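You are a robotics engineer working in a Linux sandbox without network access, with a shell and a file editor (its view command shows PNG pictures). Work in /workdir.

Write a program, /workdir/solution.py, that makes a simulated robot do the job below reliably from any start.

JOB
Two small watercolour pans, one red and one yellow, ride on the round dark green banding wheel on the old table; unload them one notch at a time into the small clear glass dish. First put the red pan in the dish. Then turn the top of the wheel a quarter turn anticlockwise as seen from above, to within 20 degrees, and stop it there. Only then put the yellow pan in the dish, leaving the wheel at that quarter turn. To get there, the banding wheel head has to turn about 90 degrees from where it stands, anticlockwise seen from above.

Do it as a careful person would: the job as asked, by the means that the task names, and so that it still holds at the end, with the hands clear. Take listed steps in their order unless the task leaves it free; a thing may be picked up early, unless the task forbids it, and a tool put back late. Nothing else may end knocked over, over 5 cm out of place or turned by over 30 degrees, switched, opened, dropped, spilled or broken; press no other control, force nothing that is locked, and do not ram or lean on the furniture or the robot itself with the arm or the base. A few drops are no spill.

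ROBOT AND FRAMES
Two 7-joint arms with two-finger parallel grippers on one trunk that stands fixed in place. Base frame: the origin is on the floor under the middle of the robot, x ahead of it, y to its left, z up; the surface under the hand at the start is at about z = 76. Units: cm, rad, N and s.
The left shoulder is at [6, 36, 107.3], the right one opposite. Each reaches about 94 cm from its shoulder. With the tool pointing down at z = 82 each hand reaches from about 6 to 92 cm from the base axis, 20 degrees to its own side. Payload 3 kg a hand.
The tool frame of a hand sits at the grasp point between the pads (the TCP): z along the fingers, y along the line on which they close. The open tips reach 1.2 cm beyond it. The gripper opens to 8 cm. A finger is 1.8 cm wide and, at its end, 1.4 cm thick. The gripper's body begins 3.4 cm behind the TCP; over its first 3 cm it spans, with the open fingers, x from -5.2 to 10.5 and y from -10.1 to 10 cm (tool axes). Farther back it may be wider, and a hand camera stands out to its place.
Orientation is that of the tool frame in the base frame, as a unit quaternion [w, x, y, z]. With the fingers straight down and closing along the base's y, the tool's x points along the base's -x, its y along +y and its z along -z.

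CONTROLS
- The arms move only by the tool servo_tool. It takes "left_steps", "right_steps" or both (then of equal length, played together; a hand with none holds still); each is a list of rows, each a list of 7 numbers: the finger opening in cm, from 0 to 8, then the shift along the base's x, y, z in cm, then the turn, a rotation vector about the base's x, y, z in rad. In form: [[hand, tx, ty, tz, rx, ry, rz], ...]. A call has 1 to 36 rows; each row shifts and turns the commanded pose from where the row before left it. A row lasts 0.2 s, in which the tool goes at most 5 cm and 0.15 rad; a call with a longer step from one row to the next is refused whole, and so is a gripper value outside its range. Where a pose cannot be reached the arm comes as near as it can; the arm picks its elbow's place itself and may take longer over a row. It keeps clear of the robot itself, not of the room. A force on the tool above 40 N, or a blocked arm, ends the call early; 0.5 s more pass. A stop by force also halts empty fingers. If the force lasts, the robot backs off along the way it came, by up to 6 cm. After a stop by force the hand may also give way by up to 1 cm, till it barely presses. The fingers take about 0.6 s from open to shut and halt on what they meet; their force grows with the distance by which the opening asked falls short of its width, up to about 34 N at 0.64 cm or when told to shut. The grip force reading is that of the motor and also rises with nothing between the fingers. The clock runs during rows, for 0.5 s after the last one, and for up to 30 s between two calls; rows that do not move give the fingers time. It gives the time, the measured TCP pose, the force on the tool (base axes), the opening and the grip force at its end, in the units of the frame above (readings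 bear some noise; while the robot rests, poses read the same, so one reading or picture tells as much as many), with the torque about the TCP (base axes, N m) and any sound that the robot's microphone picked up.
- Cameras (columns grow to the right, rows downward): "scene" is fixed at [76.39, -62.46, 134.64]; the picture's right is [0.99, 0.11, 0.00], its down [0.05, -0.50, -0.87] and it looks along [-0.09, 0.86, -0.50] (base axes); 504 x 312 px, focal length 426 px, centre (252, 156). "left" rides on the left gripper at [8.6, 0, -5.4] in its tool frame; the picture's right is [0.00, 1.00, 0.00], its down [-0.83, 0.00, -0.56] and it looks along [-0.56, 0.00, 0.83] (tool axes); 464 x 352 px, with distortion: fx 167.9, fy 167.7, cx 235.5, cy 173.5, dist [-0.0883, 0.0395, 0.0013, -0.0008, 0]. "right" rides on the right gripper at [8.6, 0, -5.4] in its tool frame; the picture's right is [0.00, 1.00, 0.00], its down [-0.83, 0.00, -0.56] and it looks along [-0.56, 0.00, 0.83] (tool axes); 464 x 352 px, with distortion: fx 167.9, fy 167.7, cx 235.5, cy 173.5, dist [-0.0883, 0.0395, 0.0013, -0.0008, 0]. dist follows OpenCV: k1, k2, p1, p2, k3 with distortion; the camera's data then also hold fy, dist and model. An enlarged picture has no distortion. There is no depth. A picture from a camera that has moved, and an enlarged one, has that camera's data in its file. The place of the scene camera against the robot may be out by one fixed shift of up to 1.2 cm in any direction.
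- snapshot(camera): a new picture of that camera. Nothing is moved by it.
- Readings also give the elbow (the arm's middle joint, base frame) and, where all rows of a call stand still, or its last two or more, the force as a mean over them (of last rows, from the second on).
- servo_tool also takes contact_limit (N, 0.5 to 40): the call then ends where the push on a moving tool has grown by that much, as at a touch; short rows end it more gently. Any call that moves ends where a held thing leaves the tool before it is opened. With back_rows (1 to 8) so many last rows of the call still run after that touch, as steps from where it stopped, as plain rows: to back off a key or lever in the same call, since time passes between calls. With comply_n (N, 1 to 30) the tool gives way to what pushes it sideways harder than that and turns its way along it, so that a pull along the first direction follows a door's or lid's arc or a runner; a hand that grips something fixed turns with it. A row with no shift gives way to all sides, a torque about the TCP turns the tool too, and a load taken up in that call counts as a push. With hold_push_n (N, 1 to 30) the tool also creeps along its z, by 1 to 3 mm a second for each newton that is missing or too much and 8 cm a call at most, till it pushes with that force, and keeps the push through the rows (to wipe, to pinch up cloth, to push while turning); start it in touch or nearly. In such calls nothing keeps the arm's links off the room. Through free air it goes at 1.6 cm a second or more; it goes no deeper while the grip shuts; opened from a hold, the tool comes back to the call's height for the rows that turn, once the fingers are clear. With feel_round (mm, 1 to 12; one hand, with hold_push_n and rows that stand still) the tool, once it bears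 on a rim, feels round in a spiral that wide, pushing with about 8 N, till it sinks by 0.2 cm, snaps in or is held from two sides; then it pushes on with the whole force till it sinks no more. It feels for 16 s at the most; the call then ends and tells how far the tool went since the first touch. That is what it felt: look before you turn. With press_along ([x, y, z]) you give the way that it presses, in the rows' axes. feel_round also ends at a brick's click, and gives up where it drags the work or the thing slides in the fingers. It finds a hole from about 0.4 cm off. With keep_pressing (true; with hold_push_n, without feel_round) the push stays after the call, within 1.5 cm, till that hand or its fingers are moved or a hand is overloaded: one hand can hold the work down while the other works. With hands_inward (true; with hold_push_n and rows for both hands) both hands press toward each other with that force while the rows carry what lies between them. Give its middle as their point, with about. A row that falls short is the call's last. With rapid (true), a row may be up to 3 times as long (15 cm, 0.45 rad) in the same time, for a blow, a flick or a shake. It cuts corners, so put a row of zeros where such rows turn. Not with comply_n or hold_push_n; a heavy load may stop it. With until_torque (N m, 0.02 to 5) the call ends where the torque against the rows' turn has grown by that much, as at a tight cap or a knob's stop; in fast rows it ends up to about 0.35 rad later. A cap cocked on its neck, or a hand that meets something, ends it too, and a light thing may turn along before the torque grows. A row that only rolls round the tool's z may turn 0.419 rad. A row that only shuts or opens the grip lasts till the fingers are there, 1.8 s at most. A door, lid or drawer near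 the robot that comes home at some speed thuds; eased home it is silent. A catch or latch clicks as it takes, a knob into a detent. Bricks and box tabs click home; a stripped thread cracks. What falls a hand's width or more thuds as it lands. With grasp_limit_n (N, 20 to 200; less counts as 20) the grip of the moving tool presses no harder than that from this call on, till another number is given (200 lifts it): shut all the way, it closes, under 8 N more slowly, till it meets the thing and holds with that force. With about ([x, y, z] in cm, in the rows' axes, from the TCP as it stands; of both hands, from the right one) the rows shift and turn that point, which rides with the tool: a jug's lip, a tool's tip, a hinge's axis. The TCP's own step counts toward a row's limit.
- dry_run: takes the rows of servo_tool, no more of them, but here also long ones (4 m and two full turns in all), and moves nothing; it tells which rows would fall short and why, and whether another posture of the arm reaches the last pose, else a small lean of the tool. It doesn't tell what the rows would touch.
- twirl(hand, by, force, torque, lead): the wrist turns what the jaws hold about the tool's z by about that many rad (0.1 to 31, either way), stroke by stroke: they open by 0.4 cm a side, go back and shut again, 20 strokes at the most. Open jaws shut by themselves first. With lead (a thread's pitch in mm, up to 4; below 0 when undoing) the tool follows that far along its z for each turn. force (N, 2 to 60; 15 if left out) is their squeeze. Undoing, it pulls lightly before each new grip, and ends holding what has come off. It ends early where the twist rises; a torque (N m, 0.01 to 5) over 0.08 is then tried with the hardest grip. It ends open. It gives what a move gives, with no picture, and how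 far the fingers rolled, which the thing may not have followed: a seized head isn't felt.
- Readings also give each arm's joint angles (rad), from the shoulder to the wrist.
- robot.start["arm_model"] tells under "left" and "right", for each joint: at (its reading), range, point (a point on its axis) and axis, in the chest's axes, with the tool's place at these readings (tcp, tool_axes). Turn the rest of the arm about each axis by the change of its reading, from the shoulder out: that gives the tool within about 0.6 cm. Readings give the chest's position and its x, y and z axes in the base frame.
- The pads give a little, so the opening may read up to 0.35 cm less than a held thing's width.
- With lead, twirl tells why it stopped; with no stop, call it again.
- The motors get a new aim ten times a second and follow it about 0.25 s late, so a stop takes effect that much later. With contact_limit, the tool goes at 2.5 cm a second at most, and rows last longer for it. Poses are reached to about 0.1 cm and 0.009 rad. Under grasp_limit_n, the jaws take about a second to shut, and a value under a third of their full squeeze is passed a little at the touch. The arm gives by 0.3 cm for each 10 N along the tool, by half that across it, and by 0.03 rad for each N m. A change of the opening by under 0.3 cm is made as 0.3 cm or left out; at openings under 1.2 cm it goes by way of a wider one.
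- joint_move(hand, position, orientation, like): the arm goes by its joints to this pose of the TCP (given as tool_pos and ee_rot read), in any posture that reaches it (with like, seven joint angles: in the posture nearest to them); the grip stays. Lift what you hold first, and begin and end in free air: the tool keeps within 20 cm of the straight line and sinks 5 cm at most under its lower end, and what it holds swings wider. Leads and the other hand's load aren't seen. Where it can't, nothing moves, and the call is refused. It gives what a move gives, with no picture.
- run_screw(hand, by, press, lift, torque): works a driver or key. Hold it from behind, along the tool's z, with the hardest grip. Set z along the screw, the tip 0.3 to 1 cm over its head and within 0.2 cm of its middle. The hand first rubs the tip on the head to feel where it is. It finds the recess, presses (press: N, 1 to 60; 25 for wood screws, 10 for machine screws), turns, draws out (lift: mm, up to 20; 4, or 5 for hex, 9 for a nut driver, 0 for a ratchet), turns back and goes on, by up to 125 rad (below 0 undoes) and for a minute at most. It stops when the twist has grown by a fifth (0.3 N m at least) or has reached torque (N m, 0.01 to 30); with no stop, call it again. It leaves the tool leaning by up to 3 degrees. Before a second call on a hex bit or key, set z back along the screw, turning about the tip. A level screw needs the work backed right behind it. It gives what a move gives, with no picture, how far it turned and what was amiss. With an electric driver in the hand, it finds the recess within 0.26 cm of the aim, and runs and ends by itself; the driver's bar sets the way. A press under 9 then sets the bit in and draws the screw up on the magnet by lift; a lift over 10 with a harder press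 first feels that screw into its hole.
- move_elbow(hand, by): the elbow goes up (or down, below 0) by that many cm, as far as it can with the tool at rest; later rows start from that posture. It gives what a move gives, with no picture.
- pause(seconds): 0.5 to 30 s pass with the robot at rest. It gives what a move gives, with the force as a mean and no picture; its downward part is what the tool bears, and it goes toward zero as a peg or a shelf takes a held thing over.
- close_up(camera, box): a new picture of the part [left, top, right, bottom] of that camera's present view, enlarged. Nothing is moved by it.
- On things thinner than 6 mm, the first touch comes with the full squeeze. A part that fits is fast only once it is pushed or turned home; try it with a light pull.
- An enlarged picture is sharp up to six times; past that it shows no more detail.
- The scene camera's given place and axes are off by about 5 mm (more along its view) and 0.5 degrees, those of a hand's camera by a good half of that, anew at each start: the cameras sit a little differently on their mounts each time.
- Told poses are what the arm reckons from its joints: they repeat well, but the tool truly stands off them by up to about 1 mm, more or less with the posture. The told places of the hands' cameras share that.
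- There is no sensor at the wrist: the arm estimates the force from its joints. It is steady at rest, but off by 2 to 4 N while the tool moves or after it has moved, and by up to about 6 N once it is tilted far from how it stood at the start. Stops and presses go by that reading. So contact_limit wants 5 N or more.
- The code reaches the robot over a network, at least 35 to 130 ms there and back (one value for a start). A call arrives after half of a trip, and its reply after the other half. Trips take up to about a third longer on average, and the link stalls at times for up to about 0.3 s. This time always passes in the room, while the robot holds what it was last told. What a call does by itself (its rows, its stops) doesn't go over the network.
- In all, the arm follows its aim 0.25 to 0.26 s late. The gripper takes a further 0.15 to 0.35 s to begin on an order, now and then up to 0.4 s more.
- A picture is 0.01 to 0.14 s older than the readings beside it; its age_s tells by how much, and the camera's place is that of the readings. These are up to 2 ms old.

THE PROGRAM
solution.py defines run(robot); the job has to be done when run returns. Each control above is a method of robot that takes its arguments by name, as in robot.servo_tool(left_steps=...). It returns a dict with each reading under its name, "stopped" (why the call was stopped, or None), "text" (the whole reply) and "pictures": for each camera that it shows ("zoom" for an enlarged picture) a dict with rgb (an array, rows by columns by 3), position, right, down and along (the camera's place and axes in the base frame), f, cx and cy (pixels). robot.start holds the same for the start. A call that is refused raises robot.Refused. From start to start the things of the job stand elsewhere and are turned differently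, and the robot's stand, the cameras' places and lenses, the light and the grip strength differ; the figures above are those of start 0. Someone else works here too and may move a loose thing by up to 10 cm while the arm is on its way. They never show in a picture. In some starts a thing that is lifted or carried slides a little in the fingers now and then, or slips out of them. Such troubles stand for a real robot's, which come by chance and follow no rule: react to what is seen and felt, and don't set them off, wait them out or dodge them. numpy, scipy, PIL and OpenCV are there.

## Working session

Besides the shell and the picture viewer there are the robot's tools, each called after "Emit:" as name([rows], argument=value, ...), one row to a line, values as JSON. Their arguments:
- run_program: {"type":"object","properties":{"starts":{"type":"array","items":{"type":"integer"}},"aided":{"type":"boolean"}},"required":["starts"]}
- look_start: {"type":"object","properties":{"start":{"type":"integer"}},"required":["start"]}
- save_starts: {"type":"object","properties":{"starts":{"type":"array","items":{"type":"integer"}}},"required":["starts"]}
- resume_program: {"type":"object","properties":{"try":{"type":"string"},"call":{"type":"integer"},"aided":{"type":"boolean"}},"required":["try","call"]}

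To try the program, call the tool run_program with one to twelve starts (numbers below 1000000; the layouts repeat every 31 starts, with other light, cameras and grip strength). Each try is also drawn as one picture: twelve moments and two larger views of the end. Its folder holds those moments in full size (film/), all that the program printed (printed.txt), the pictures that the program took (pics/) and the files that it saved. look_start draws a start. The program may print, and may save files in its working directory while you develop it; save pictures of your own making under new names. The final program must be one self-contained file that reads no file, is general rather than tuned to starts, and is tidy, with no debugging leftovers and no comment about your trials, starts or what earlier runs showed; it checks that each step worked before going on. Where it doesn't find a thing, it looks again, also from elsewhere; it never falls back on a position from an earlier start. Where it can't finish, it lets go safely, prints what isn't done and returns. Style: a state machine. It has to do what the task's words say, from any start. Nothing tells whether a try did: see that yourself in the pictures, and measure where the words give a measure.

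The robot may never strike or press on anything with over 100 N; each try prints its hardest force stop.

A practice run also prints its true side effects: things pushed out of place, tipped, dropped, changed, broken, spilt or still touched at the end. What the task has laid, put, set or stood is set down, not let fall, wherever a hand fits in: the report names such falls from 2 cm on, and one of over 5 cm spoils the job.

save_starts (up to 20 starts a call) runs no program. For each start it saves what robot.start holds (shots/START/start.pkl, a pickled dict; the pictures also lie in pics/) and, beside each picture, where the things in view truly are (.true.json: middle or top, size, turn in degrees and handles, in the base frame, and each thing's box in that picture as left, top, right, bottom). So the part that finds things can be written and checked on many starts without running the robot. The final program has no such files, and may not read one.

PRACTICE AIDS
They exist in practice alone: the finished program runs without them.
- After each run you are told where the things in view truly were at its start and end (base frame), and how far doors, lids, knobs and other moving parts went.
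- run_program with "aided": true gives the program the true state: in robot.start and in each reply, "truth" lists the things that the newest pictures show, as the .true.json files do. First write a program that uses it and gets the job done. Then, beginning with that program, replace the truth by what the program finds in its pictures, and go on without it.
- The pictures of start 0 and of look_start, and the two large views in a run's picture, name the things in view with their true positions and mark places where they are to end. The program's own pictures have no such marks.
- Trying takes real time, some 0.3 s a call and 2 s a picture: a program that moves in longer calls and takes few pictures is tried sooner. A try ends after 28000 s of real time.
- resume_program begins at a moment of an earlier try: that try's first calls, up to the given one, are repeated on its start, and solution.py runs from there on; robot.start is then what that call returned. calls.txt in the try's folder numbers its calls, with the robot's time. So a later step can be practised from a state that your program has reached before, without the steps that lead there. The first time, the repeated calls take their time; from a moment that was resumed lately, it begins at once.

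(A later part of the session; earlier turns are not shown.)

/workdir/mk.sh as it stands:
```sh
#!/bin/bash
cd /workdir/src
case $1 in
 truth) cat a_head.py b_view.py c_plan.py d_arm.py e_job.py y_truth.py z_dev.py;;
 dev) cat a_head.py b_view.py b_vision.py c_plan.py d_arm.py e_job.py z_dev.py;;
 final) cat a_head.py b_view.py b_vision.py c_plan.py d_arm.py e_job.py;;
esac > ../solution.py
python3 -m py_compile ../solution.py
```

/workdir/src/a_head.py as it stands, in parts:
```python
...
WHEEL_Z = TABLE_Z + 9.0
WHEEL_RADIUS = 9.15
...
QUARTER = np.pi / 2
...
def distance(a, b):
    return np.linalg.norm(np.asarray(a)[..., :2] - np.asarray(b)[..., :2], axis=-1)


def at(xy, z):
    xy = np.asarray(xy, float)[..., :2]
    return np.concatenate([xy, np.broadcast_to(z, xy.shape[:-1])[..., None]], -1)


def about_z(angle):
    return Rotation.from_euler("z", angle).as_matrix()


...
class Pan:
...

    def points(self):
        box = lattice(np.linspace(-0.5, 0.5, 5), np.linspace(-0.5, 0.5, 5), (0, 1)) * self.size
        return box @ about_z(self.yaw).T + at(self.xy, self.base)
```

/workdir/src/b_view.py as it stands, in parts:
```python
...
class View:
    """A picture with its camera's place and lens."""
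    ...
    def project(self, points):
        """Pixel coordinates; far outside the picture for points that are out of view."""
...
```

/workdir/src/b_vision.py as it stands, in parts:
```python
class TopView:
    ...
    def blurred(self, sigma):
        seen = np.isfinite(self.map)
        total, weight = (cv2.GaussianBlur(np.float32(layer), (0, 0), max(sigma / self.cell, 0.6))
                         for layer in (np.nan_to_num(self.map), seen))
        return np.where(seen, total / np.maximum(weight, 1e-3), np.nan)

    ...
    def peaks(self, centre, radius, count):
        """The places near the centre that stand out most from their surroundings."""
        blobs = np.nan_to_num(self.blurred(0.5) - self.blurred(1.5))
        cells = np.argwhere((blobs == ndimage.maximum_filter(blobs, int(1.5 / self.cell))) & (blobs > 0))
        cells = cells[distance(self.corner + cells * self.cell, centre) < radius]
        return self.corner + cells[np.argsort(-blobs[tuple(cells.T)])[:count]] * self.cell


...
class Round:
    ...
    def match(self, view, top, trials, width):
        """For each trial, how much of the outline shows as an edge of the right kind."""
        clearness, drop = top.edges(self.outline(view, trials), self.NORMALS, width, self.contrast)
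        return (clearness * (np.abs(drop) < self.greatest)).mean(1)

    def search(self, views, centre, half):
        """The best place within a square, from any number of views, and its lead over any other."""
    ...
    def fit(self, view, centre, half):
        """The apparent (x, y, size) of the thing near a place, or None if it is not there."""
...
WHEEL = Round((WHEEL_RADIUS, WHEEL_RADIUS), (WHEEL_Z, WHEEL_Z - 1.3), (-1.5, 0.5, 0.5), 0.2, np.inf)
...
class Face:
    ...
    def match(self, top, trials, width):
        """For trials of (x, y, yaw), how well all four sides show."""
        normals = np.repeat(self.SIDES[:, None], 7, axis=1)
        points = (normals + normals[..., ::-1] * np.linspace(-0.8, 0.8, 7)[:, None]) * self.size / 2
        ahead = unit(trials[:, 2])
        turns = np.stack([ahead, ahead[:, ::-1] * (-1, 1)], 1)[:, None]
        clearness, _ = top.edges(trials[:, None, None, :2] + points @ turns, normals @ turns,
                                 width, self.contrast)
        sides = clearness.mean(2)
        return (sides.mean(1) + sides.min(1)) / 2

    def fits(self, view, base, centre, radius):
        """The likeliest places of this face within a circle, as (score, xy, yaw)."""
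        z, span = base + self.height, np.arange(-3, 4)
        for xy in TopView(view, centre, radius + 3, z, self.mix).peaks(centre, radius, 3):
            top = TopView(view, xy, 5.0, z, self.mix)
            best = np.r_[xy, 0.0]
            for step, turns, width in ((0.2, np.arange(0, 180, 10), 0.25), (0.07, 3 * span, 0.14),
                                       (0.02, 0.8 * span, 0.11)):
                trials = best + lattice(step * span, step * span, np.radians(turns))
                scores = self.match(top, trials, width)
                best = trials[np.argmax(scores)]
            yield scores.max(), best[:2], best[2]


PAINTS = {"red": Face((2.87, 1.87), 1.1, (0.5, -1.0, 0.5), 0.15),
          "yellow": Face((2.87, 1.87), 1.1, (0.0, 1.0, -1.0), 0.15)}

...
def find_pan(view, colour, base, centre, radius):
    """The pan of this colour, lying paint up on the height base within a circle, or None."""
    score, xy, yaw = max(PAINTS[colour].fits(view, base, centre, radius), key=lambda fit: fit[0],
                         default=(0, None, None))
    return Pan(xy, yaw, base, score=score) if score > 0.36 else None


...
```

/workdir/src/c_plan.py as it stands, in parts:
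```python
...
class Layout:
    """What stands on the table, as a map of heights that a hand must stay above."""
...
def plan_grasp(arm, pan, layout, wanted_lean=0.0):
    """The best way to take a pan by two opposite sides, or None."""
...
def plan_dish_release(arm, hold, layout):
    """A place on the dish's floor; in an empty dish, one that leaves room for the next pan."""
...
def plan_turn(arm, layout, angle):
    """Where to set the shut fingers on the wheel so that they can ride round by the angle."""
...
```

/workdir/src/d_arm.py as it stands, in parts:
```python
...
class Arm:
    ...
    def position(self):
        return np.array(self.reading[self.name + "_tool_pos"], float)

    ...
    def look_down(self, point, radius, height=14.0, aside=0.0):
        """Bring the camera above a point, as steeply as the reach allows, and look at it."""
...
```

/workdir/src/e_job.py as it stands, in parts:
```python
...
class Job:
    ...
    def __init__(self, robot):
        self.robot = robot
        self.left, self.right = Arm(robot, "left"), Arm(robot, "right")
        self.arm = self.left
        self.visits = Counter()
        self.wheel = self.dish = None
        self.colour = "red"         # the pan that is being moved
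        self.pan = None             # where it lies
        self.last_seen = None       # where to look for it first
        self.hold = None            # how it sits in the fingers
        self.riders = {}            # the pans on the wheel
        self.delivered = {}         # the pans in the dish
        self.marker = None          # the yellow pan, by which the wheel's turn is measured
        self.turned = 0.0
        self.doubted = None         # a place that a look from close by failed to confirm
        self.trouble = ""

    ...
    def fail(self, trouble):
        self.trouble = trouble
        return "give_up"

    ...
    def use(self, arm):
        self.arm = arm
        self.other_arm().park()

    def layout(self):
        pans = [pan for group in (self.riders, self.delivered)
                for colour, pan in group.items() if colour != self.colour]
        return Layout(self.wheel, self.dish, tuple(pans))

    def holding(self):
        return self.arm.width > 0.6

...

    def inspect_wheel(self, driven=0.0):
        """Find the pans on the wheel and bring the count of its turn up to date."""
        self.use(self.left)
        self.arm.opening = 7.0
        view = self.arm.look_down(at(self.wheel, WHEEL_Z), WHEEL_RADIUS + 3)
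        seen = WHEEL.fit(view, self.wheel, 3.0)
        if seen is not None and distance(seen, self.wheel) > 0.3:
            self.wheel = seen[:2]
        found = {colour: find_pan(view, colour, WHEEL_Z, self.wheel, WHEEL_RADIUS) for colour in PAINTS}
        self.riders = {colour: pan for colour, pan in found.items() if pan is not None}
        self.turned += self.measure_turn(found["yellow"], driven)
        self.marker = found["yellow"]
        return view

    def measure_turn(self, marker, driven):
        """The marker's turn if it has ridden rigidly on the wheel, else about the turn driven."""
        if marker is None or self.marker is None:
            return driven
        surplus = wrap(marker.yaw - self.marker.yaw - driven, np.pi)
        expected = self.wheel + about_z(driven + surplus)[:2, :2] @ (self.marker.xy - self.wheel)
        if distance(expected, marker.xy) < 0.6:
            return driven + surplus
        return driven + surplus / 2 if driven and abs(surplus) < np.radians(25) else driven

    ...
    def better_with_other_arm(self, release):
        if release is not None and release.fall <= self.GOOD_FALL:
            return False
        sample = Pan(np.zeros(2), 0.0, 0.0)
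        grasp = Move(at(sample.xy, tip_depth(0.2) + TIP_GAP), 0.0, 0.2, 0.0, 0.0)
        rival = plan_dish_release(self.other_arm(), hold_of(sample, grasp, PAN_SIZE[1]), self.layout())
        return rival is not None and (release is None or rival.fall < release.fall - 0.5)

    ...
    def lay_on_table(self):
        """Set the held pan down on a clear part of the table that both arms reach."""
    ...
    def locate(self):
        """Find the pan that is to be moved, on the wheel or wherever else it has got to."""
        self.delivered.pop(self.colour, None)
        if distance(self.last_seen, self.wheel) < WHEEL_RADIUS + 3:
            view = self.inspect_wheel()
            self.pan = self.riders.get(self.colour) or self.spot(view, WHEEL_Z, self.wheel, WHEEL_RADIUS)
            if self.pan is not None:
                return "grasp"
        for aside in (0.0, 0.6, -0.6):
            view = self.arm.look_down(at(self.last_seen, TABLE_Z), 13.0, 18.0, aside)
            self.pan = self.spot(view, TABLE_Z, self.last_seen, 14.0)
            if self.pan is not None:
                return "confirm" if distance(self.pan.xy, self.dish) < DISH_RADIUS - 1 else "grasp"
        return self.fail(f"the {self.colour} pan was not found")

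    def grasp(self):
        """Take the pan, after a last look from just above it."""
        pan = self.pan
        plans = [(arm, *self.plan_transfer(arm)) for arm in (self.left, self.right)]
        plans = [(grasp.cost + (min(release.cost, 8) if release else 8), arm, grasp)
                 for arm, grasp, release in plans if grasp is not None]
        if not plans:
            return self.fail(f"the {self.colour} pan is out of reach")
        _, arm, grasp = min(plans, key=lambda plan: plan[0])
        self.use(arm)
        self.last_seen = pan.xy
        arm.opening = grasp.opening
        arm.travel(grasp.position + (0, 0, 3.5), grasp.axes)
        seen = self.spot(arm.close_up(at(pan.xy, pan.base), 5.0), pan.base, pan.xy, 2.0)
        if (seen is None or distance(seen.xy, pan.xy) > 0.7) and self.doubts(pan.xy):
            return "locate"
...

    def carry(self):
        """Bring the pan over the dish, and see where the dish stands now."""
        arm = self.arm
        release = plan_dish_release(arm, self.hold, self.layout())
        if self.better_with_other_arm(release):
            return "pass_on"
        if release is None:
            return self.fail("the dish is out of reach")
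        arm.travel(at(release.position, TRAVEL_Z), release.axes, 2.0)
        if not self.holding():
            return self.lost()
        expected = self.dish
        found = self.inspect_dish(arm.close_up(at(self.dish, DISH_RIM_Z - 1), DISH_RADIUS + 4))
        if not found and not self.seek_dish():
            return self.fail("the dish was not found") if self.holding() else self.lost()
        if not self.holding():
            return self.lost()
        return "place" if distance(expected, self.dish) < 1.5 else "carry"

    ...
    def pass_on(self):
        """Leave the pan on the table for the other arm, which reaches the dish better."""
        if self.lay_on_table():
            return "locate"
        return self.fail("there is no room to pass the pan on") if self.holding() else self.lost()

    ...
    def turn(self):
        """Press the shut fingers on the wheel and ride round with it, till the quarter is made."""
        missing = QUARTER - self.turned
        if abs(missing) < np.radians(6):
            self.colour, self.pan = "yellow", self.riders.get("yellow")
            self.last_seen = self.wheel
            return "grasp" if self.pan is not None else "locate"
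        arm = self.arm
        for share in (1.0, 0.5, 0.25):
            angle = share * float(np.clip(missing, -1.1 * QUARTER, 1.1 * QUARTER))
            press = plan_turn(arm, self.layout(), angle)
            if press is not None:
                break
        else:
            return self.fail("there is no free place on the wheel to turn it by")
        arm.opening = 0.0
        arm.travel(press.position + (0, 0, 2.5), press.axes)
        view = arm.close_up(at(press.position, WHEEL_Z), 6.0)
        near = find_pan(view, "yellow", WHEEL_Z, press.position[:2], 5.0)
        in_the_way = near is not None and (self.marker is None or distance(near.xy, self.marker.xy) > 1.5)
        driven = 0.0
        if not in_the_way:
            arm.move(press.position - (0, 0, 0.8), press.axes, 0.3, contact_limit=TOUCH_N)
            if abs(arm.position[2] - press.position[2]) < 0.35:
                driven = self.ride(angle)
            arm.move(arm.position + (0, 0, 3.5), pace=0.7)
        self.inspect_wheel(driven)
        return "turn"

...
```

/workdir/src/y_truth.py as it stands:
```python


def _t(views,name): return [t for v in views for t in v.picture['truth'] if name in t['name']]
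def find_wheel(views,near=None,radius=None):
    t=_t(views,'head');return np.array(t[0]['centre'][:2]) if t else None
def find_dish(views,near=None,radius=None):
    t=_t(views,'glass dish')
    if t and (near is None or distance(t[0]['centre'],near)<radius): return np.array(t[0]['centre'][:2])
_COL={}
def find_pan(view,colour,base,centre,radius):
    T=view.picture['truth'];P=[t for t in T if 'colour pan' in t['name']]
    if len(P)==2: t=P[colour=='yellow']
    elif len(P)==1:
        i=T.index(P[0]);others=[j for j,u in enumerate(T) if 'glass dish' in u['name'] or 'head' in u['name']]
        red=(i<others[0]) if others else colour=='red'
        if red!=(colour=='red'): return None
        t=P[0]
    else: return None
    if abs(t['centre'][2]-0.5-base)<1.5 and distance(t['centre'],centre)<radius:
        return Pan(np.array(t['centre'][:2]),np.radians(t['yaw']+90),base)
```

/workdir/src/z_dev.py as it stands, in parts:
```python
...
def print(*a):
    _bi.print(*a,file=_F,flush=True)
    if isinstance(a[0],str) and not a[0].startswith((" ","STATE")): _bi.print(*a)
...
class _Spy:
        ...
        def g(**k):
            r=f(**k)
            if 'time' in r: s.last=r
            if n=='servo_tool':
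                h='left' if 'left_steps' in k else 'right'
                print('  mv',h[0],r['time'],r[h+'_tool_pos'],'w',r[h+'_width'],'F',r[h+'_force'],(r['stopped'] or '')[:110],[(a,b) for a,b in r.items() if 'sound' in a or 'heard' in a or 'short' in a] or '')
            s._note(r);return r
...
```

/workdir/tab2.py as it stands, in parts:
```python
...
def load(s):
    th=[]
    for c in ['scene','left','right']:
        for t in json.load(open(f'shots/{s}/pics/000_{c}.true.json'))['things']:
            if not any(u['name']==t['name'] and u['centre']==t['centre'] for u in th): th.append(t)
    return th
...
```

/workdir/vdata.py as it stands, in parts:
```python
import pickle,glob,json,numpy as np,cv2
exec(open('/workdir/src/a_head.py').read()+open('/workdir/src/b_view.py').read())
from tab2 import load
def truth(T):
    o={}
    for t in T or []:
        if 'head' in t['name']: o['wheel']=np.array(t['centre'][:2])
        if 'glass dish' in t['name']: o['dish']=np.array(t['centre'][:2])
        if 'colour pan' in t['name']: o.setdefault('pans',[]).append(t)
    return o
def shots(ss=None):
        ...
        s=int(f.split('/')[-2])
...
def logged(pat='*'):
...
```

```bash
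cd /workdir && cat > summ.py <<'E'
import sys,glob,re,pickle,numpy as np
from vdata import truth
for d in sorted(glob.glob(f'runs/{sys.argv[1]}*'),key=lambda d:int(d.split('start')[1])):
    try: L=open(d+'/log.txt').read().splitlines()
    except FileNotFoundError: continue
    st=' '.join(l.split()[1][:5] for l in L if l.startswith('STATE'))
    print(d[5:],st.replace('surve calib locat ','').replace('grasp carry place confi','GCPC'))
    ex=[re.sub(r'\s+',' ',l.strip()) for l in L if l.startswith(('  CAL','  LOW'))]
    if len(sys.argv)>2: print('    ',' | '.join(re.sub(r'(\.\d\d)\d+',r'\1',e) for e in ex))
    for l in L:
        if l.startswith('  mv') and ('stopped' in l or '[(' in l) and not re.search(r'86\.\d+\] w 0\.0',l): print('   ',l[:190])
        if not l.startswith((' ','STATE','Both')): print('    !',l)
E
python3 summ.py 010 v; grep PIC runs/010_start9/log.txt | cut -c1-220;  grep PIC runs/010_start11/log.txt | cut -c1-220 | tail -14
```

```text
010_start2 GCPC turn turn GCPC finis
     CAL right [ 1.00e-02 -3.00e-02 2.00e-02 6.86e+01 -1.62e+01] res 0.13 | CAL left [ 0.22 0.18 -0.86 87. 8.01] res 0.06 | LOW [ 68.83 -16.47 1.02] 0.60 | LOW [ 68.98 -16.65 1.01] 0.51
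010_start5 GCPC turn turn GCPC finis
     CAL right [ 0.39 -0.27 -0.78 65.66 -12.43] res 0.16 | CAL left [-2.30e-01 4.10e-01 -7.00e-02 8.69e+01 8.07e+00] res 0.07 | LOW [ 65.73 -12.29 0.99] 0.61 | LOW [ 65.90 -12.31 1.00] 0.53
010_start6 GCPC turn turn GCPC finis
     CAL right [ -0.22 0.24 0.47 73.85 -16.63] res 0.04 | CAL left [-9.30e-01 6.00e-02 1.90e-01 8.70e+01 8.09e+00] res 0.03 | LOW [ 73.82 -16.74 0.99] 0.52 | LOW [ 74.24 -16.92 1.01] 0.45
010_start9 grasp locat GCPC turn turn GCPC finis
     CAL right [ 0.62 -0.11 -1.08 64.84 3.58] res 0.18 | CAL left [-7.00e-02 9.00e-02 1.70e-01 8.20e+01 1.80e+01] res 0.02 | LOW [64.79 3.42 0.98] 0.42 | LOW [65.11 3.44 1.01] 0.53
010_start10 GCPC turn turn GCPC finis
     CAL right [ 0.19 -0.13 -0.3 70.04 -15.51] res 0.02 | CAL left [ 0.66 0.54 -0.63 81.95 13.07] res 0.09 | LOW [ 70.09 -15.51 1.00] 0.58 | LOW [ 70.18 -15.62 1.01] 0.49
010_start11 grasp locat GCPC turn turn grasp locat GCPC finis
     CAL right [ 0.25 -0.44 -0.46 65.54 -0.23] res 0.08 | CAL left [ 0.22 -0.23 -0.19 81.93 13.03] res 0.11 | LOW [65.16 0.11 0.98] 0.48 | LOW [ 6.55e+01 -2.26e-03 1.00e+00] 0.54
  PIC 2 [('pan', [79.4, 17.2, 85.5], -5.0, 0), ('dish', [64.9, 3.4, 78.1], 101.0, 0), ('head', [82.0, 18.0, 84.3], 0.0, None), ('pan', [84.6, 25.0, 85.5], 62.0, 0)]
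  PIC 3 [('pan', [79.4, 17.2, 85.5], -5.0, 0), ('dish', [64.9, 3.4, 78.1], 101.0, 0), ('head', [82.0, 18.0, 84.3], 0.0, None), ('pan', [84.6, 25.0, 85.5], 62.0, 0)]
  PIC 4 [('pan', [79.4, 17.2, 85.5], -5.0, 0), ('dish', [64.9, 3.4, 78.1], 101.0, 0), ('head', [82.0, 18.0, 84.3], 0.0, None), ('pan', [84.6, 25.0, 85.5], 62.0, 0)]
  PIC 5 [('pan', [79.4, 17.2, 85.5], -5.0, 0), ('dish', [64.9, 3.4, 78.1], 101.0, 0), ('head', [82.0, 18.0, 84.3], 0.0, None), ('pan', [84.6, 25.0, 85.5], 62.0, 0)]
  PIC 6 [('pan', [79.4, 17.2, 85.5], -5.0, 0), ('dish', [64.9, 3.4, 78.1], 101.0, 0), ('head', [82.0, 18.0, 84.3], 0.0, None), ('pan', [84.6, 25.0, 85.5], 62.0, 0)]
  PIC 7 [('pan', [79.4, 17.2, 85.5], -5.0, 0), ('dish', [64.9, 3.4, 78.1], 101.0, 0), ('head', [82.0, 18.0, 84.3], 0.0, None), ('pan', [84.6, 25.0, 85.5], 62.0, 0)]
  PIC 8 [('pan', [79.4, 17.2, 85.5], -5.0, 0), ('dish', [64.9, 3.4, 78.1], 101.0, 0), ('head', [82.0, 18.0, 84.3], 0.0, None), ('pan', [84.6, 25.0, 85.5], 62.0, 0)]
  PIC 9 [('pan', [79.4, 17.2, 85.5], -5.0, 0), ('dish', [64.9, 3.4, 78.1], 101.0, 0), ('head', [82.0, 18.0, 84.3], 0.0, None), ('pan', [84.6, 25.0, 85.5], 62.0, 0)]
  PIC 10 [('pan', [84.1, 19.4, 85.5], -3.0, 0), ('dish', [64.9, 3.4, 78.1], 101.0, 0), ('head', [82.0, 18.0, 84.3], -0.0, None), ('pan', [84.6, 25.0, 85.5], 62.0, 0)]
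  PIC 11 [('pan', [84.1, 19.4, 85.5], -3.0, 0), ('dish', [64.9, 3.4, 78.1], 101.0, 0), ('head', [82.0, 18.0, 84.3], -0.0, None), ('pan', [84.6, 25.0, 85.5], 62.0, 0)]
  PIC 12 [('pan', [84.1, 19.4, 85.5], -3.0, 0), ('dish', [64.9, 3.4, 78.1], 101.0, 0), ('head', [82.0, 18.0, 84.3], -0.0, None), ('pan', [84.6, 25.0, 85.5], 62.0, 0)]
  PIC 13 [('pan', [66.0, 3.8, 88.5], 11.0, 0), ('dish', [64.9, 3.4, 78.1], 101.0, 0), ('head', [82.0, 18.0, 84.3], 0.2, None), ('pan', [84.6, 25.0, 85.5], 62.0, 0)]
  PIC 14 [('pan', [66.0, 3.4, 82.2], 1.0, 0), ('dish', [64.9, 3.4, 78.1], 101.0, 0), ('head', [82.0, 18.0, 84.3], 0.2, None), ('pan', [84.6, 25.0, 85.5], 62.0, 0)]
  PIC 15 [('pan', [66.0, 3.5, 77.1], 2.0, 0), ('dish', [64.9, 3.4, 78.1], 101.0, 0), ('head', [82.0, 18.0, 84.3], 0.2, None), ('pan', [84.6, 25.0, 85.5], 62.0, 0)]
  PIC 16 [('pan', [66.0, 3.5, 77.1], 2.0, 0), ('dish', [64.9, 3.4, 78.1], 101.0, 0), ('head', [82.0, 18.0, 84.3], 0.2, None), ('pan', [84.6, 25.0, 85.5], 62.0, 0)]
  PIC 17 [('pan', [66.0, 3.5, 77.1], 2.0, 0), ('dish', [64.9, 3.4, 78.1], 101.0, 0), ('head', [82.0, 18.0, 84.3], 0.2, None), ('pan', [84.6, 25.0, 85.5], 62.0, 0)]
  PIC 18 [('pan', [66.0, 3.5, 77.1], 2.0, 0), ('dish', [64.9, 3.4, 78.1], 101.0, 0), ('head', [82.0, 18.0, 84.3], 91.2, None), ('pan', [74.9, 20.5, 85.5], 153.0, 0)]
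  PIC 19 [('pan', [66.0, 3.5, 77.1], 2.0, 0), ('dish', [64.9, 3.4, 78.1], 101.0, 0), ('head', [82.0, 18.0, 84.3], 91.2, None), ('pan', [74.9, 20.5, 85.5], 153.0, 0)]
  PIC 20 [('pan', [66.0, 3.5, 77.1], 2.0, 0), ('dish', [64.9, 3.4, 78.1], 101.0, 0), ('head', [82.0, 18.0, 84.3], 91.2, None), ('pan', [64.0, 3.4, 88.0], -179.0, 17)]
  PIC 21 [('pan', [66.0, 3.5, 77.1], 2.0, 0), ('dish', [64.9, 3.4, 78.1], 101.0, 0), ('head', [82.0, 18.0, 84.3], 91.2, None), ('pan', [63.6, 3.4, 81.7], -179.0, 1)]
  PIC 22 [('pan', [66.0, 3.5, 77.1], 2.0, 0), ('dish', [64.9, 3.4, 78.1], 101.0, 0), ('head', [82.0, 18.0, 84.3], 91.2, None), ('pan', [63.6, 3.4, 77.1], -179.0, 0)]
  PIC 11 [('pan', [83.3, 9.3, 85.5], 128.0, 0), ('dish', [65.4, 0.1, 78.1], 11.0, 0), ('head', [82.0, 13.0, 84.3], 0.0, None), ('pan', [88.1, 15.1, 85.5], -157.0, 0)]
  PIC 12 [('pan', [83.3, 9.3, 85.5], 128.0, 0), ('dish', [65.4, 0.1, 78.1], 11.0, 0), ('head', [82.0, 13.0, 84.3], 0.0, None), ('pan', [88.1, 15.1, 85.5], -157.0, 0)]
  PIC 13 [('pan', [66.5, -0.4, 88.5], 169.0, 0), ('dish', [65.4, 0.1, 78.1], 11.0, 0), ('head', [82.0, 13.0, 84.3], -0.0, None), ('pan', [88.1, 15.1, 85.5], -157.0, 0)]
  PIC 14 [('pan', [66.1, -0.2, 82.1], 169.0, 0), ('dish', [65.4, 0.1, 78.1], 11.0, 0), ('head', [82.0, 13.0, 84.3], -0.0, None), ('pan', [88.1, 15.1, 85.5], -157.0, 0)]
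  PIC 15 [('pan', [66.0, -0.2, 77.1], 170.0, 0), ('dish', [65.4, 0.1, 78.1], 11.0, 0), ('head', [82.0, 13.0, 84.3], -0.0, None), ('pan', [88.1, 15.1, 85.5], -157.0, 0)]
  PIC 16 [('pan', [66.0, -0.2, 77.1], 170.0, 0), ('dish', [65.4, 0.1, 78.1], 11.0, 0), ('head', [82.0, 13.0, 84.3], -0.0, None), ('pan', [88.1, 15.1, 85.5], -157.0, 0)]
  PIC 17 [('pan', [66.0, -0.2, 77.1], 170.0, 0), ('dish', [65.4, 0.1, 78.1], 11.0, 0), ('head', [82.0, 13.0, 84.3], -0.0, None), ('pan', [88.1, 15.1, 85.5], -157.0, 0)]
  PIC 18 [('pan', [66.0, -0.2, 77.1], 170.0, 0), ('dish', [65.4, 0.1, 78.1], 11.0, 0), ('head', [82.0, 13.0, 84.3], 88.5, None), ('pan', [80.1, 19.2, 85.5], -69.0, 0)]
  PIC 19 [('pan', [66.0, -0.2, 77.1], 170.0, 0), ('dish', [65.4, 0.1, 78.1], 11.0, 0), ('head', [82.0, 13.0, 84.3], 88.5, None), ('pan', [80.1, 19.2, 85.5], -69.0, 0)]
  PIC 20 [('pan', [66.0, -0.2, 77.1], 170.0, 0), ('dish', [65.4, 0.1, 78.1], 11.0, 0), ('head', [82.0, 13.0, 84.3], 88.5, None), ('pan', [80.1, 19.2, 85.5], -69.0, 0)]
  PIC 21 [('pan', [66.0, -0.2, 77.1], 170.0, 0), ('dish', [65.4, 0.1, 78.1], 11.0, 0), ('head', [82.0, 13.0, 84.3], 88.5, None), ('pan', [80.1, 19.2, 85.5], -69.0, 0)]
  PIC 22 [('pan', [66.0, -0.2, 77.1], 170.0, 0), ('dish', [65.4, 0.1, 78.1], 11.0, 0), ('head', [82.0, 13.0, 84.3], 88.5, None), ('pan', [63.7, 0.3, 88.4], -101.0, 8)]
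  PIC 23 [('pan', [66.0, -0.2, 77.1], 170.0, 0), ('dish', [65.4, 0.1, 78.1], 11.0, 0), ('head', [82.0, 13.0, 84.3], 88.5, None), ('pan', [64.4, 0.4, 82.2], -111.0, 12)]
  PIC 24 [('pan', [66.0, -0.2, 77.1], 169.0, 0), ('dish', [65.4, 0.1, 78.1], 11.0, 0), ('head', [82.0, 13.0, 84.3], 88.5, None), ('pan', [63.9, 0.5, 77.7], -103.0, 22)]
```

```bash
cd /workdir && cat > mv.py <<'E'
import pickle,cv2,numpy as np,sys
ims=[]
for a in sys.argv[1:]:
    d,ii=a.split(':');L=pickle.load(open(f'runs/{d}/views.pkl','rb'))
    for i in ii.split(','):
        im=cv2.resize(L[int(i)]['rgb'],(464,352)).copy();cv2.putText(im,f"{d[4:]}:{i} {L[int(i)]['state']}",(4,16),0,0.5,(0,255,255),1);ims.append(im)
n=min(4,len(ims))
while len(ims)%n: ims.append(ims[0]*0)
cv2.imwrite('v/a.png',np.vstack([np.hstack(ims[i:i+n]) for i in range(0,len(ims),n)])[:,:,::-1])
E
python3 mv.py 010_start11:13,14,17,19,21,22,23,24
```

```text
(no output)
```

View /workdir/v/a.png

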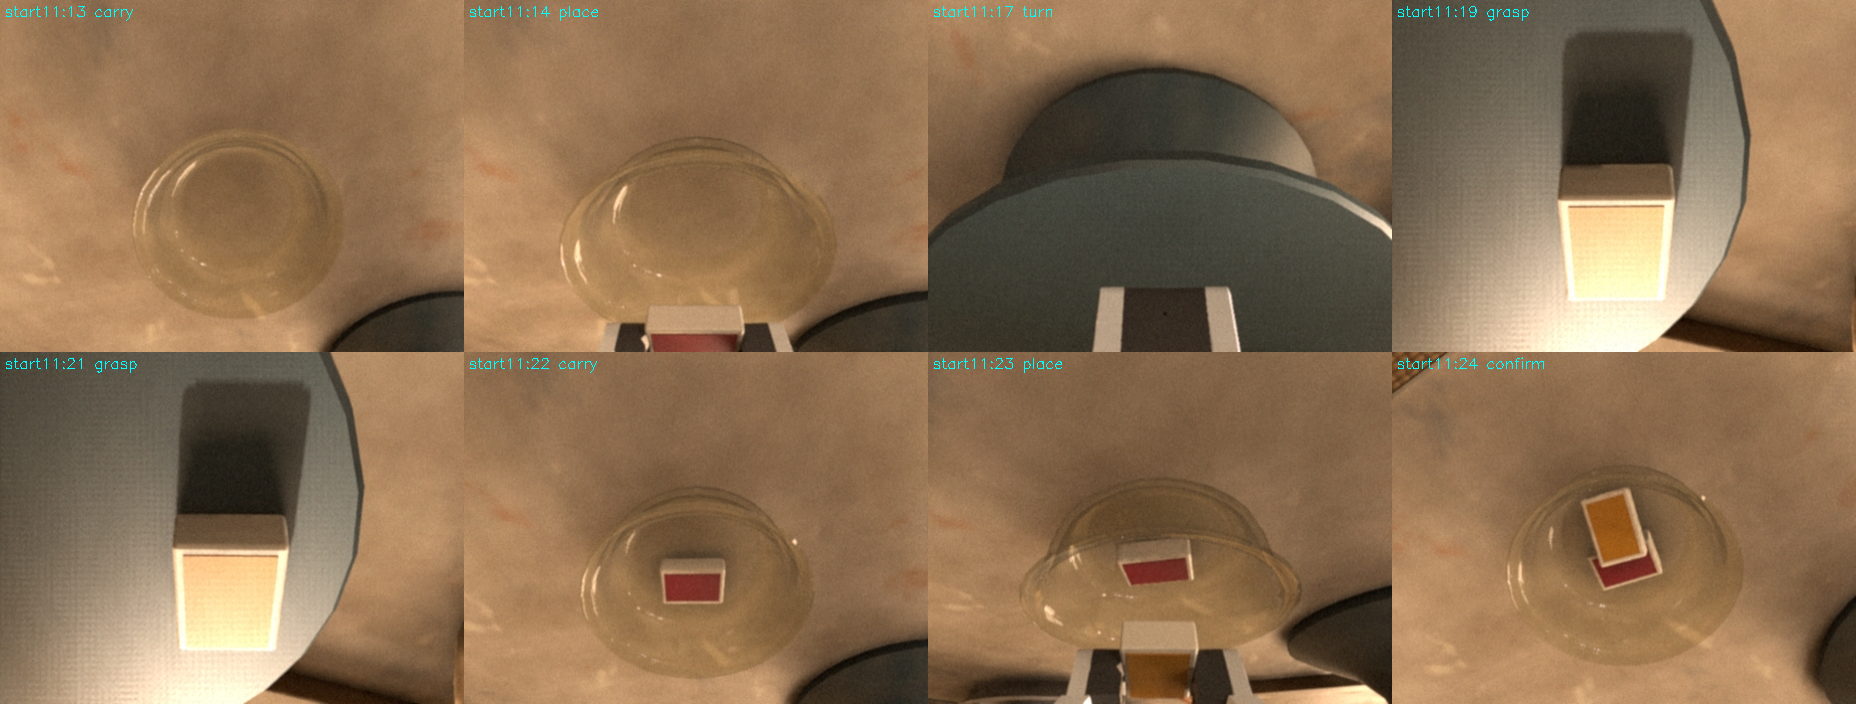

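```bash
cd /workdir && cat > t_pan3.py <<'E'
from vdata import *
import time,sys
exec(open('/workdir/src/b_vision.py').read())
# score distributions of true paints and of rivals, for several contrasts (views as told, so loose tolerance)
D=[d for pat in sys.argv[1].split() for d in logged(pat)]
for con in map(float,sys.argv[2:]):
  for F in PAINTS.values(): F.contrast=con
  good=[];bad=[]
  for n,p,T in D:
    v=View(p);P=T.get('pans',[])
    if p['state'] in('place',) or '008_start5' in n: continue
    for base,c,r in((85,T.get('wheel'),9.15),(76.6,T.get('dish'),4.2),(76,T.get('dish'),13)):
        if c is None or abs(v.project(at(c,base))-[232,176]).max()>(200 if base==85 else 100): continue
        here=[t for t in P if abs(t['centre'][2]-.5-base)<2 and distance(t['centre'],c)<r]
        fs=[(f,col) for col,F in PAINTS.items() for f in F.fits(v,base,c,r)]
        for t in here:
            if abs(v.project(t['centre'])-[232,176]).max()<120 and base!=76 and t['tilt']<5: good.append((max([f[0] for f,_ in fs if distance(f[1],t['centre'])<2.2],default=0),n,p['state']))
        bad+=[(f[0],n,col,base) for f,col in fs if all(distance(f[1],t['centre'])>2.8 for t in here)]
  print(con,len(good),'low true',[(round(float(g[0]),2),)+g[1:] for g in sorted(good)[:7]]);print('   high rival',[(round(float(g[0]),2),)+g[1:] for g in sorted(bad)[::-1][:6]])
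E
time python3 t_pan3.py '010_start*' 0.15 0.07
```

```text
0.15 94 low true [(0.41, '010_start10:10', 'grasp'), (0.45, '010_start2:6', 'calibrate'), (0.48, '010_start2:6', 'calibrate'), (0.5, '010_start6:10', 'grasp'), (0.53, '010_start11:6', 'calibrate'), (0.54, '010_start2:8', 'calibrate'), (0.56, '010_start11:11', 'locate')]
   high rival [(0.26, '010_start10:8', 'yellow', 85), (0.25, '010_start5:3', 'yellow', 76), (0.23, '010_start5:8', 'yellow', 85), (0.22, '010_start2:16', 'yellow', 85), (0.22, '010_start11:16', 'yellow', 85), (0.22, '010_start6:7', 'yellow', 85)]
0.07 94 low true [(0.6, '010_start10:10', 'grasp'), (0.63, '010_start2:6', 'calibrate'), (0.66, '010_start2:6', 'calibrate'), (0.68, '010_start6:10', 'grasp'), (0.7, '010_start11:6', 'calibrate'), (0.71, '010_start2:8', 'calibrate'), (0.73, '010_start11:11', 'locate')]
   high rival [(0.35, '010_start6:7', 'yellow', 85), (0.34, '010_start10:8', 'yellow', 85), (0.34, '010_start5:13', 'yellow', 76), (0.34, '010_start2:14', 'yellow', 85), (0.33, '010_start5:18', 'yellow', 76), (0.33, '010_start10:6', 'yellow', 85)]
real	0m57.110s
user	1m42.172s
sys	0m10.046s
```

```bash
cd /workdir && python3 - <<'E'
s=open('src/b_vision.py').read()
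s=s.replace('''        """For trials of (x, y, yaw), how well all four sides show."""''','''        """For trials of (x, y, yaw), how well each of the four sides shows."""''')
s=s.replace('''        sides = clearness.mean(2)
        return (sides.mean(1) + sides.min(1)) / 2
''','''        return clearness.mean(2)
''')
s=s.replace('''                scores = self.match(top, trials, width)
                best = trials[np.argmax(scores)]
            yield scores.max(), best[:2], best[2]''','''                sides = self.match(top, trials, width)
                winner = np.argmax(sides.mean(1) + sides.min(1))
                best = trials[winner]
            yield sides[winner].min(), best[:2], best[2]''')
s=s.replace("as (score, xy, yaw).","as (weakest side, xy, yaw).")
open('src/b_vision.py','w').write(s)
E
sed -i 's/max()<120 and base/max()<160 and base/' t_pan3.py; python3 t_pan3.py '010_start* 008_start*' 0.08
```

```text
0.08 158 low true [(0.0, '008_start0:7', 'carry'), (0.54, '010_start10:10', 'grasp'), (0.57, '008_start0:15', 'confirm'), (0.57, '008_start3:4', 'grasp'), (0.58, '010_start2:6', 'calibrate'), (0.63, '010_start6:10', 'grasp'), (0.63, '010_start2:6', 'calibrate')]
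   high rival [(0.57, '008_start6:9', 'yellow', 85), (0.33, '010_start6:7', 'yellow', 85), (0.31, '008_start7:5', 'yellow', 85), (0.3, '010_start5:13', 'yellow', 76), (0.3, '010_start2:14', 'yellow', 85), (0.29, '008_start0:7', 'yellow', 85)]
```

```bash
cd /workdir && python3 - <<'E'
from vdata import *
exec(open('/workdir/src/b_vision.py').read())
D={n:(p,T) for pat in('010_start11','008_start6','010_start6') for n,p,T in logged(pat)}
for con in(0.15,0.08):
  PAINTS['yellow'].contrast=con
  for n,c,r in(('010_start11:19',(80.1,19.2),2),('010_start11:21',(80.1,19.2),2),('008_start6:9',(87,8),9.15),('010_start6:7',(87,8),9.15)):
    p,T=D[n];print(n,[t['centre'] for t in T['pans']],[(round(float(f[0]),2),f[1].round(1)) for f in PAINTS['yellow'].fits(View(p),85,np.array(c),r)])
p=D['010_start11:19'][0];print(p['rgb'][250,215:290:4]);print(p['rgb'][280:310:2,230])
E
grep -A8 "STATE grasp yellow" runs/010_start11/log.txt | cut -c1-170 | head -20
```

```text
010_start11:19 [[66.0, -0.2, 77.1], [80.1, 19.2, 85.5]] [(0.08, array([79. , 18.9]))]
010_start11:21 [[66.0, -0.2, 77.1], [80.1, 19.2, 85.5]] [(0.33, array([80.1, 19.4]))]
008_start6:9 [[75.1, -17.7, 77.1], [90.0, 9.2, 85.5]] [(0.71, array([88.9, 10.4])), (0.44, array([96.3,  7.3])), (0.12, array([94.4,  4.6]))]
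010_start6:7 [[80.4, 6.5, 85.5], [88.2, 5.0, 85.5]] [(0.8, array([87.6,  5.8])), (0.17, array([90.8, -0.4])), (0.09, array([95.2,  6.1]))]
010_start11:19 [[66.0, -0.2, 77.1], [80.1, 19.2, 85.5]] [(0.13, array([79. , 18.9]))]
010_start11:21 [[66.0, -0.2, 77.1], [80.1, 19.2, 85.5]] [(0.61, array([80. , 19.4]))]
008_start6:9 [[75.1, -17.7, 77.1], [90.0, 9.2, 85.5]] [(0.82, array([88.9, 10.4])), (0.57, array([96.3,  7.3])), (0.17, array([94.4,  4.6]))]
010_start6:7 [[80.4, 6.5, 85.5], [88.2, 5.0, 85.5]] [(0.88, array([87.6,  5.8])), (0.33, array([90.8, -0.3])), (0.15, array([95.2,  6.1]))]
[[254 232 170]
 [255 239 177]
 [249 230 169]
 [254 234 170]
 [255 236 173]
 [255 242 181]
 [255 234 172]
 [252 236 172]
 [255 237 173]
 [255 234 169]
 [255 235 168]
 [255 232 170]
 [252 230 165]
 [250 232 169]
 [255 255 229]
 [255 255 214]
 [213 189 158]
 [212 191 165]
 [212 192 167]]
[[255 255 198]
 [251 251 194]
 [255 255 203]
 [254 255 201]
 [255 255 206]
 [255 255 203]
 [251 254 203]
 [255 255 214]
 [255 255 210]
 [251 251 215]
 [255 255 246]
 [251 243 219]
 [252 237 207]
 [253 239 209]
 [253 242 210]]
STATE grasp yellow turned 87.8 wheel [81.93 13.03] dish [6.534e+01 6.000e-02] pan (array([80.03, 19.26]), 21, 85.0, np.float32(0.66))
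  mv l 105.3 [80.04, 19.21, 90.03] w 3.96 F [0.4, -0.7, 0.5]  
  PIC 19 [('pan', [66.0, -0.2, 77.1], 170.0, 0), ('dish', [65.4, 0.1, 78.1], 11.0, 0), ('head', [82.0, 13.0, 84.3], 88.5, None), ('pan', [80.1, 19.2, 85.5], -69.0, 0)]
STATE locate yellow turned 87.8 wheel [81.93 13.03] dish [6.534e+01 6.000e-02] pan (array([80.03, 19.26]), 21, 85.0, np.float32(0.66))
  mv l 108.1 [77.8, 14.35, 98.96] w 6.96 F [1.2, -0.2, -1.2]  
  PIC 20 [('pan', [66.0, -0.2, 77.1], 170.0, 0), ('dish', [65.4, 0.1, 78.1], 11.0, 0), ('head', [82.0, 13.0, 84.3], 88.5, None), ('pan', [80.1, 19.2, 85.5], -69.0, 0)]
STATE grasp yellow turned 88.6 wheel [81.93 13.03] dish [6.534e+01 6.000e-02] pan (array([80.05, 19.26]), 22, 85.0, np.float32(0.66))
  mv l 116.8 [80.06, 19.22, 90.11] w 3.96 F [-0.8, 0.6, -1.6]  
  PIC 21 [('pan', [66.0, -0.2, 77.1], 170.0, 0), ('dish', [65.4, 0.1, 78.1], 11.0, 0), ('head', [82.0, 13.0, 84.3], 88.5, None), ('pan', [80.1, 19.2, 85.5], -69.0, 0)]
  mv l 119.5 [80.05, 19.16, 87.07] w 3.96 F [-0.1, 0.3, 0.3]  
  mv l 121.3 [80.08, 19.24, 86.54] w 3.96 F [0.8, -0.1, -0.1]  
  mv l 122.5 [80.09, 19.24, 86.54] w 2.1 F [0.8, -0.2, -0.1]  
  mv l 124.2 [80.1, 19.29, 88.04] w 2.1 F [0.2, 0.1, 0.3]  
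  mv l 125.0 [80.07, 19.32, 89.47] w 2.1 F [0.6, 0.4, 0.8]  
STATE carry yellow turned 88.6 wheel [81.93 13.03] dish [6.534e+01 6.000e-02] pan (array([80.05, 19.26]), 22, 85.0, np.float32(0.66))
```

```bash
cd /workdir && python3 - <<'E'
s=open('src/b_vision.py').read()
s=s.replace("self.blurred(0.5) - self.blurred(1.5)","self.blurred(0.6) - self.blurred(1.8)")
s=s.replace("((0.2, np.arange(0, 180, 10), 0.25), (0.07, 3 * span, 0.14),\n                                       (0.02, 0.8 * span, 0.11)):",
 "((0.4, np.arange(0, 180, 15), 0.4), (0.15, 5 * span, 0.22),\n                                       (0.06, 2 * span, 0.14), (0.02, 0.6 * span, 0.11)):")
s=s.replace("            yield sides[winner].min(), best[:2], best[2]","            if distance(best, centre) < radius:\n                yield sides[winner].min(), best[:2], best[2]")
s=s.replace("(0.5, -1.0, 0.5), 0.15)","(0.5, -1.0, 0.5), 0.08)").replace("(0.0, 1.0, -1.0), 0.15)","(0.0, 1.0, -1.0), 0.08)").replace("score > 0.36","score > 0.42")
open('src/b_vision.py','w').write(s)

s=open('src/e_job.py').read()
a=s.index("    def inspect_wheel");b=s.index("    def measure_turn")
s=s[:a]+'''    def inspect_wheel(self, driven=0.0):
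        """Find the pans on the wheel, from other sides too if one is missing, and count its turn."""
        self.use(self.left)
        self.arm.opening = 7.0
        expected, self.riders = set(self.riders), {}
        for aside in (0.0, 0.6, -0.6):
            view = self.arm.look_down(at(self.wheel, WHEEL_Z), WHEEL_RADIUS + 3, aside=aside)
            seen = WHEEL.fit(view, self.wheel, 3.0)
            if seen is not None and distance(seen, self.wheel) > 0.4:
                self.wheel = seen[:2]
            for colour in PAINTS.keys() - self.delivered.keys() - self.riders.keys():
                pan = find_pan(view, colour, WHEEL_Z, self.wheel, WHEEL_RADIUS)
                if pan is not None:
                    self.riders[colour] = pan
            if expected <= self.riders.keys():
                break
        self.turned += self.measure_turn(self.riders.get("yellow"), driven)
        self.marker = self.riders.get("yellow")
        return view

'''+s[b:]
s=s.replace('''        self.riders = {}            # the pans on the wheel''','''        self.riders = dict.fromkeys(PAINTS)     # the pans on the wheel''')
s=s.replace('''        self.turned = 0.0
''','''        self.turned = 0.0           # how far the wheel has turned
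        self.aim = QUARTER          # and how far it is to turn
''')
s=s.replace('''        if not plans:
            return self.fail(f"the {self.colour} pan is out of reach")''','''        if not plans:
            return "fetch"''')
s=s.replace('''    def carry(self):
        """Bring the pan over the dish, and see where the dish stands now."""
        arm = self.arm
        release = plan_dish_release(arm, self.hold, self.layout())
        if self.better_with_other_arm(release):''','''    def fetch(self):
        """Aim the wheel at the least turn that brings a pan on its far side within reach."""
        if self.pan.base == WHEEL_Z:
            for angle in np.radians(sorted(range(-180, 181, 6), key=abs)[3:]):
                if self.colour == "red" and self.turned + angle > np.radians(55):
                    continue
                brought = [self.pan.turned_about(self.wheel, angle + error) for error in (-0.05, 0.05)]
                if all(plan_grasp(self.left, pan, Layout(self.wheel)) for pan in brought):
                    self.aim = self.turned + angle
                    return "turn"
        return self.fail(f"the {self.colour} pan is out of reach")

    def carry(self):
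        """Bring the pan over the dish, and see where the dish stands now."""
        arm = self.arm
        release = plan_dish_release(arm, self.hold, self.layout())
        if self.turn_is_due() or self.better_with_other_arm(release):''')
s=s.replace('''    def holding(self):''','''    def turn_is_due(self):
        return self.colour == "yellow" and abs(self.turned - QUARTER) > np.radians(15)

    def holding(self):''')
s=s.replace('''        """Leave the pan on the table for the other arm, which reaches the dish better."""
        if self.lay_on_table():
            return "locate"
''','''        """Leave the pan on the table, for the other arm or till the wheel stands right again."""
        if self.lay_on_table():
            self.aim = QUARTER
            return "turn" if self.turn_is_due() else "locate"
''')
s=s.replace('''        self.inspect_wheel()
        return "turn"

    def turn(self):
        """Press the shut fingers on the wheel and ride round with it, till the quarter is made."""
        missing = QUARTER - self.turned
        if abs(missing) < np.radians(6):
            self.colour, self.pan = "yellow", self.riders.get("yellow")
            self.last_seen = self.wheel
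            return "grasp" if self.pan is not None else "locate"
        arm = self.arm
        for share in (1.0, 0.5, 0.25):
            angle = share * float(np.clip(missing, -1.1 * QUARTER, 1.1 * QUARTER))
            press = plan_turn(arm, self.layout(), angle)''','''        self.colour, self.last_seen, self.aim = "yellow", self.wheel, QUARTER
        self.inspect_wheel()
        return "turn"

    def turn(self):
        """Press the shut fingers on the wheel and ride round with it, till it stands as aimed."""
        missing = self.aim - self.turned
        if abs(missing) < np.radians(6):
            self.pan = self.riders.get(self.colour)
            return "grasp" if self.pan is not None else "locate"
        arm = self.left
        self.use(arm)
        for share in (1.0, 0.5, 0.25):
            angle = share * float(np.clip(missing, -1.1 * QUARTER, 1.1 * QUARTER))
            press = plan_turn(arm, Layout(self.wheel, None, tuple(self.riders.values())), angle)''')
s=s.replace('''        near = find_pan(view, "yellow", WHEEL_Z, press.position[:2], 5.0)
        in_the_way = near is not None and (self.marker is None or distance(near.xy, self.marker.xy) > 1.5)
        driven = 0.0
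        if not in_the_way:
''','''        near = [find_pan(view, colour, WHEEL_Z, press.position[:2], 5.0) for colour in self.riders]
        driven = 0.0
        if all(seen is None or distance(seen.xy, known.xy) < 1.5
               for seen, known in zip(near, self.riders.values())):
''')
s=s.replace('''        expected = self.wheel + about_z(driven + surplus)[:2, :2] @ (self.marker.xy - self.wheel)
        if distance(expected, marker.xy) < 0.6:''','''        if distance(self.marker.turned_about(self.wheel, driven + surplus).xy, marker.xy) < 0.6:''')
open('src/e_job.py','w').write(s)
s=open('src/a_head.py').read()
s=s.replace('''    def points(self):''','''    def turned_about(self, centre, angle):
        return replace(self, xy=centre + about_z(angle)[:2, :2] @ (self.xy - centre), yaw=self.yaw + angle)

    def points(self):''')
open('src/a_head.py','w').write(s)
E
./mk.sh dev; python3 t_pan3.py '010_start*' 0.08
```

```text
0.08 96 low true [(0.53, '010_start10:10', 'grasp'), (0.59, '010_start2:6', 'calibrate'), (0.62, '010_start6:10', 'grasp'), (0.63, '010_start2:6', 'calibrate'), (0.67, '010_start11:6', 'calibrate'), (0.67, '010_start2:8', 'calibrate'), (0.69, '010_start2:9', 'locate')]
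   high rival [(0.3, '010_start5:13', 'yellow', 76), (0.26, '010_start10:6', 'yellow', 85), (0.26, '010_start2:6', 'yellow', 85), (0.25, '010_start5:18', 'yellow', 76), (0.25, '010_start11:16', 'yellow', 85), (0.24, '010_start11:20', 'yellow', 85)]
```

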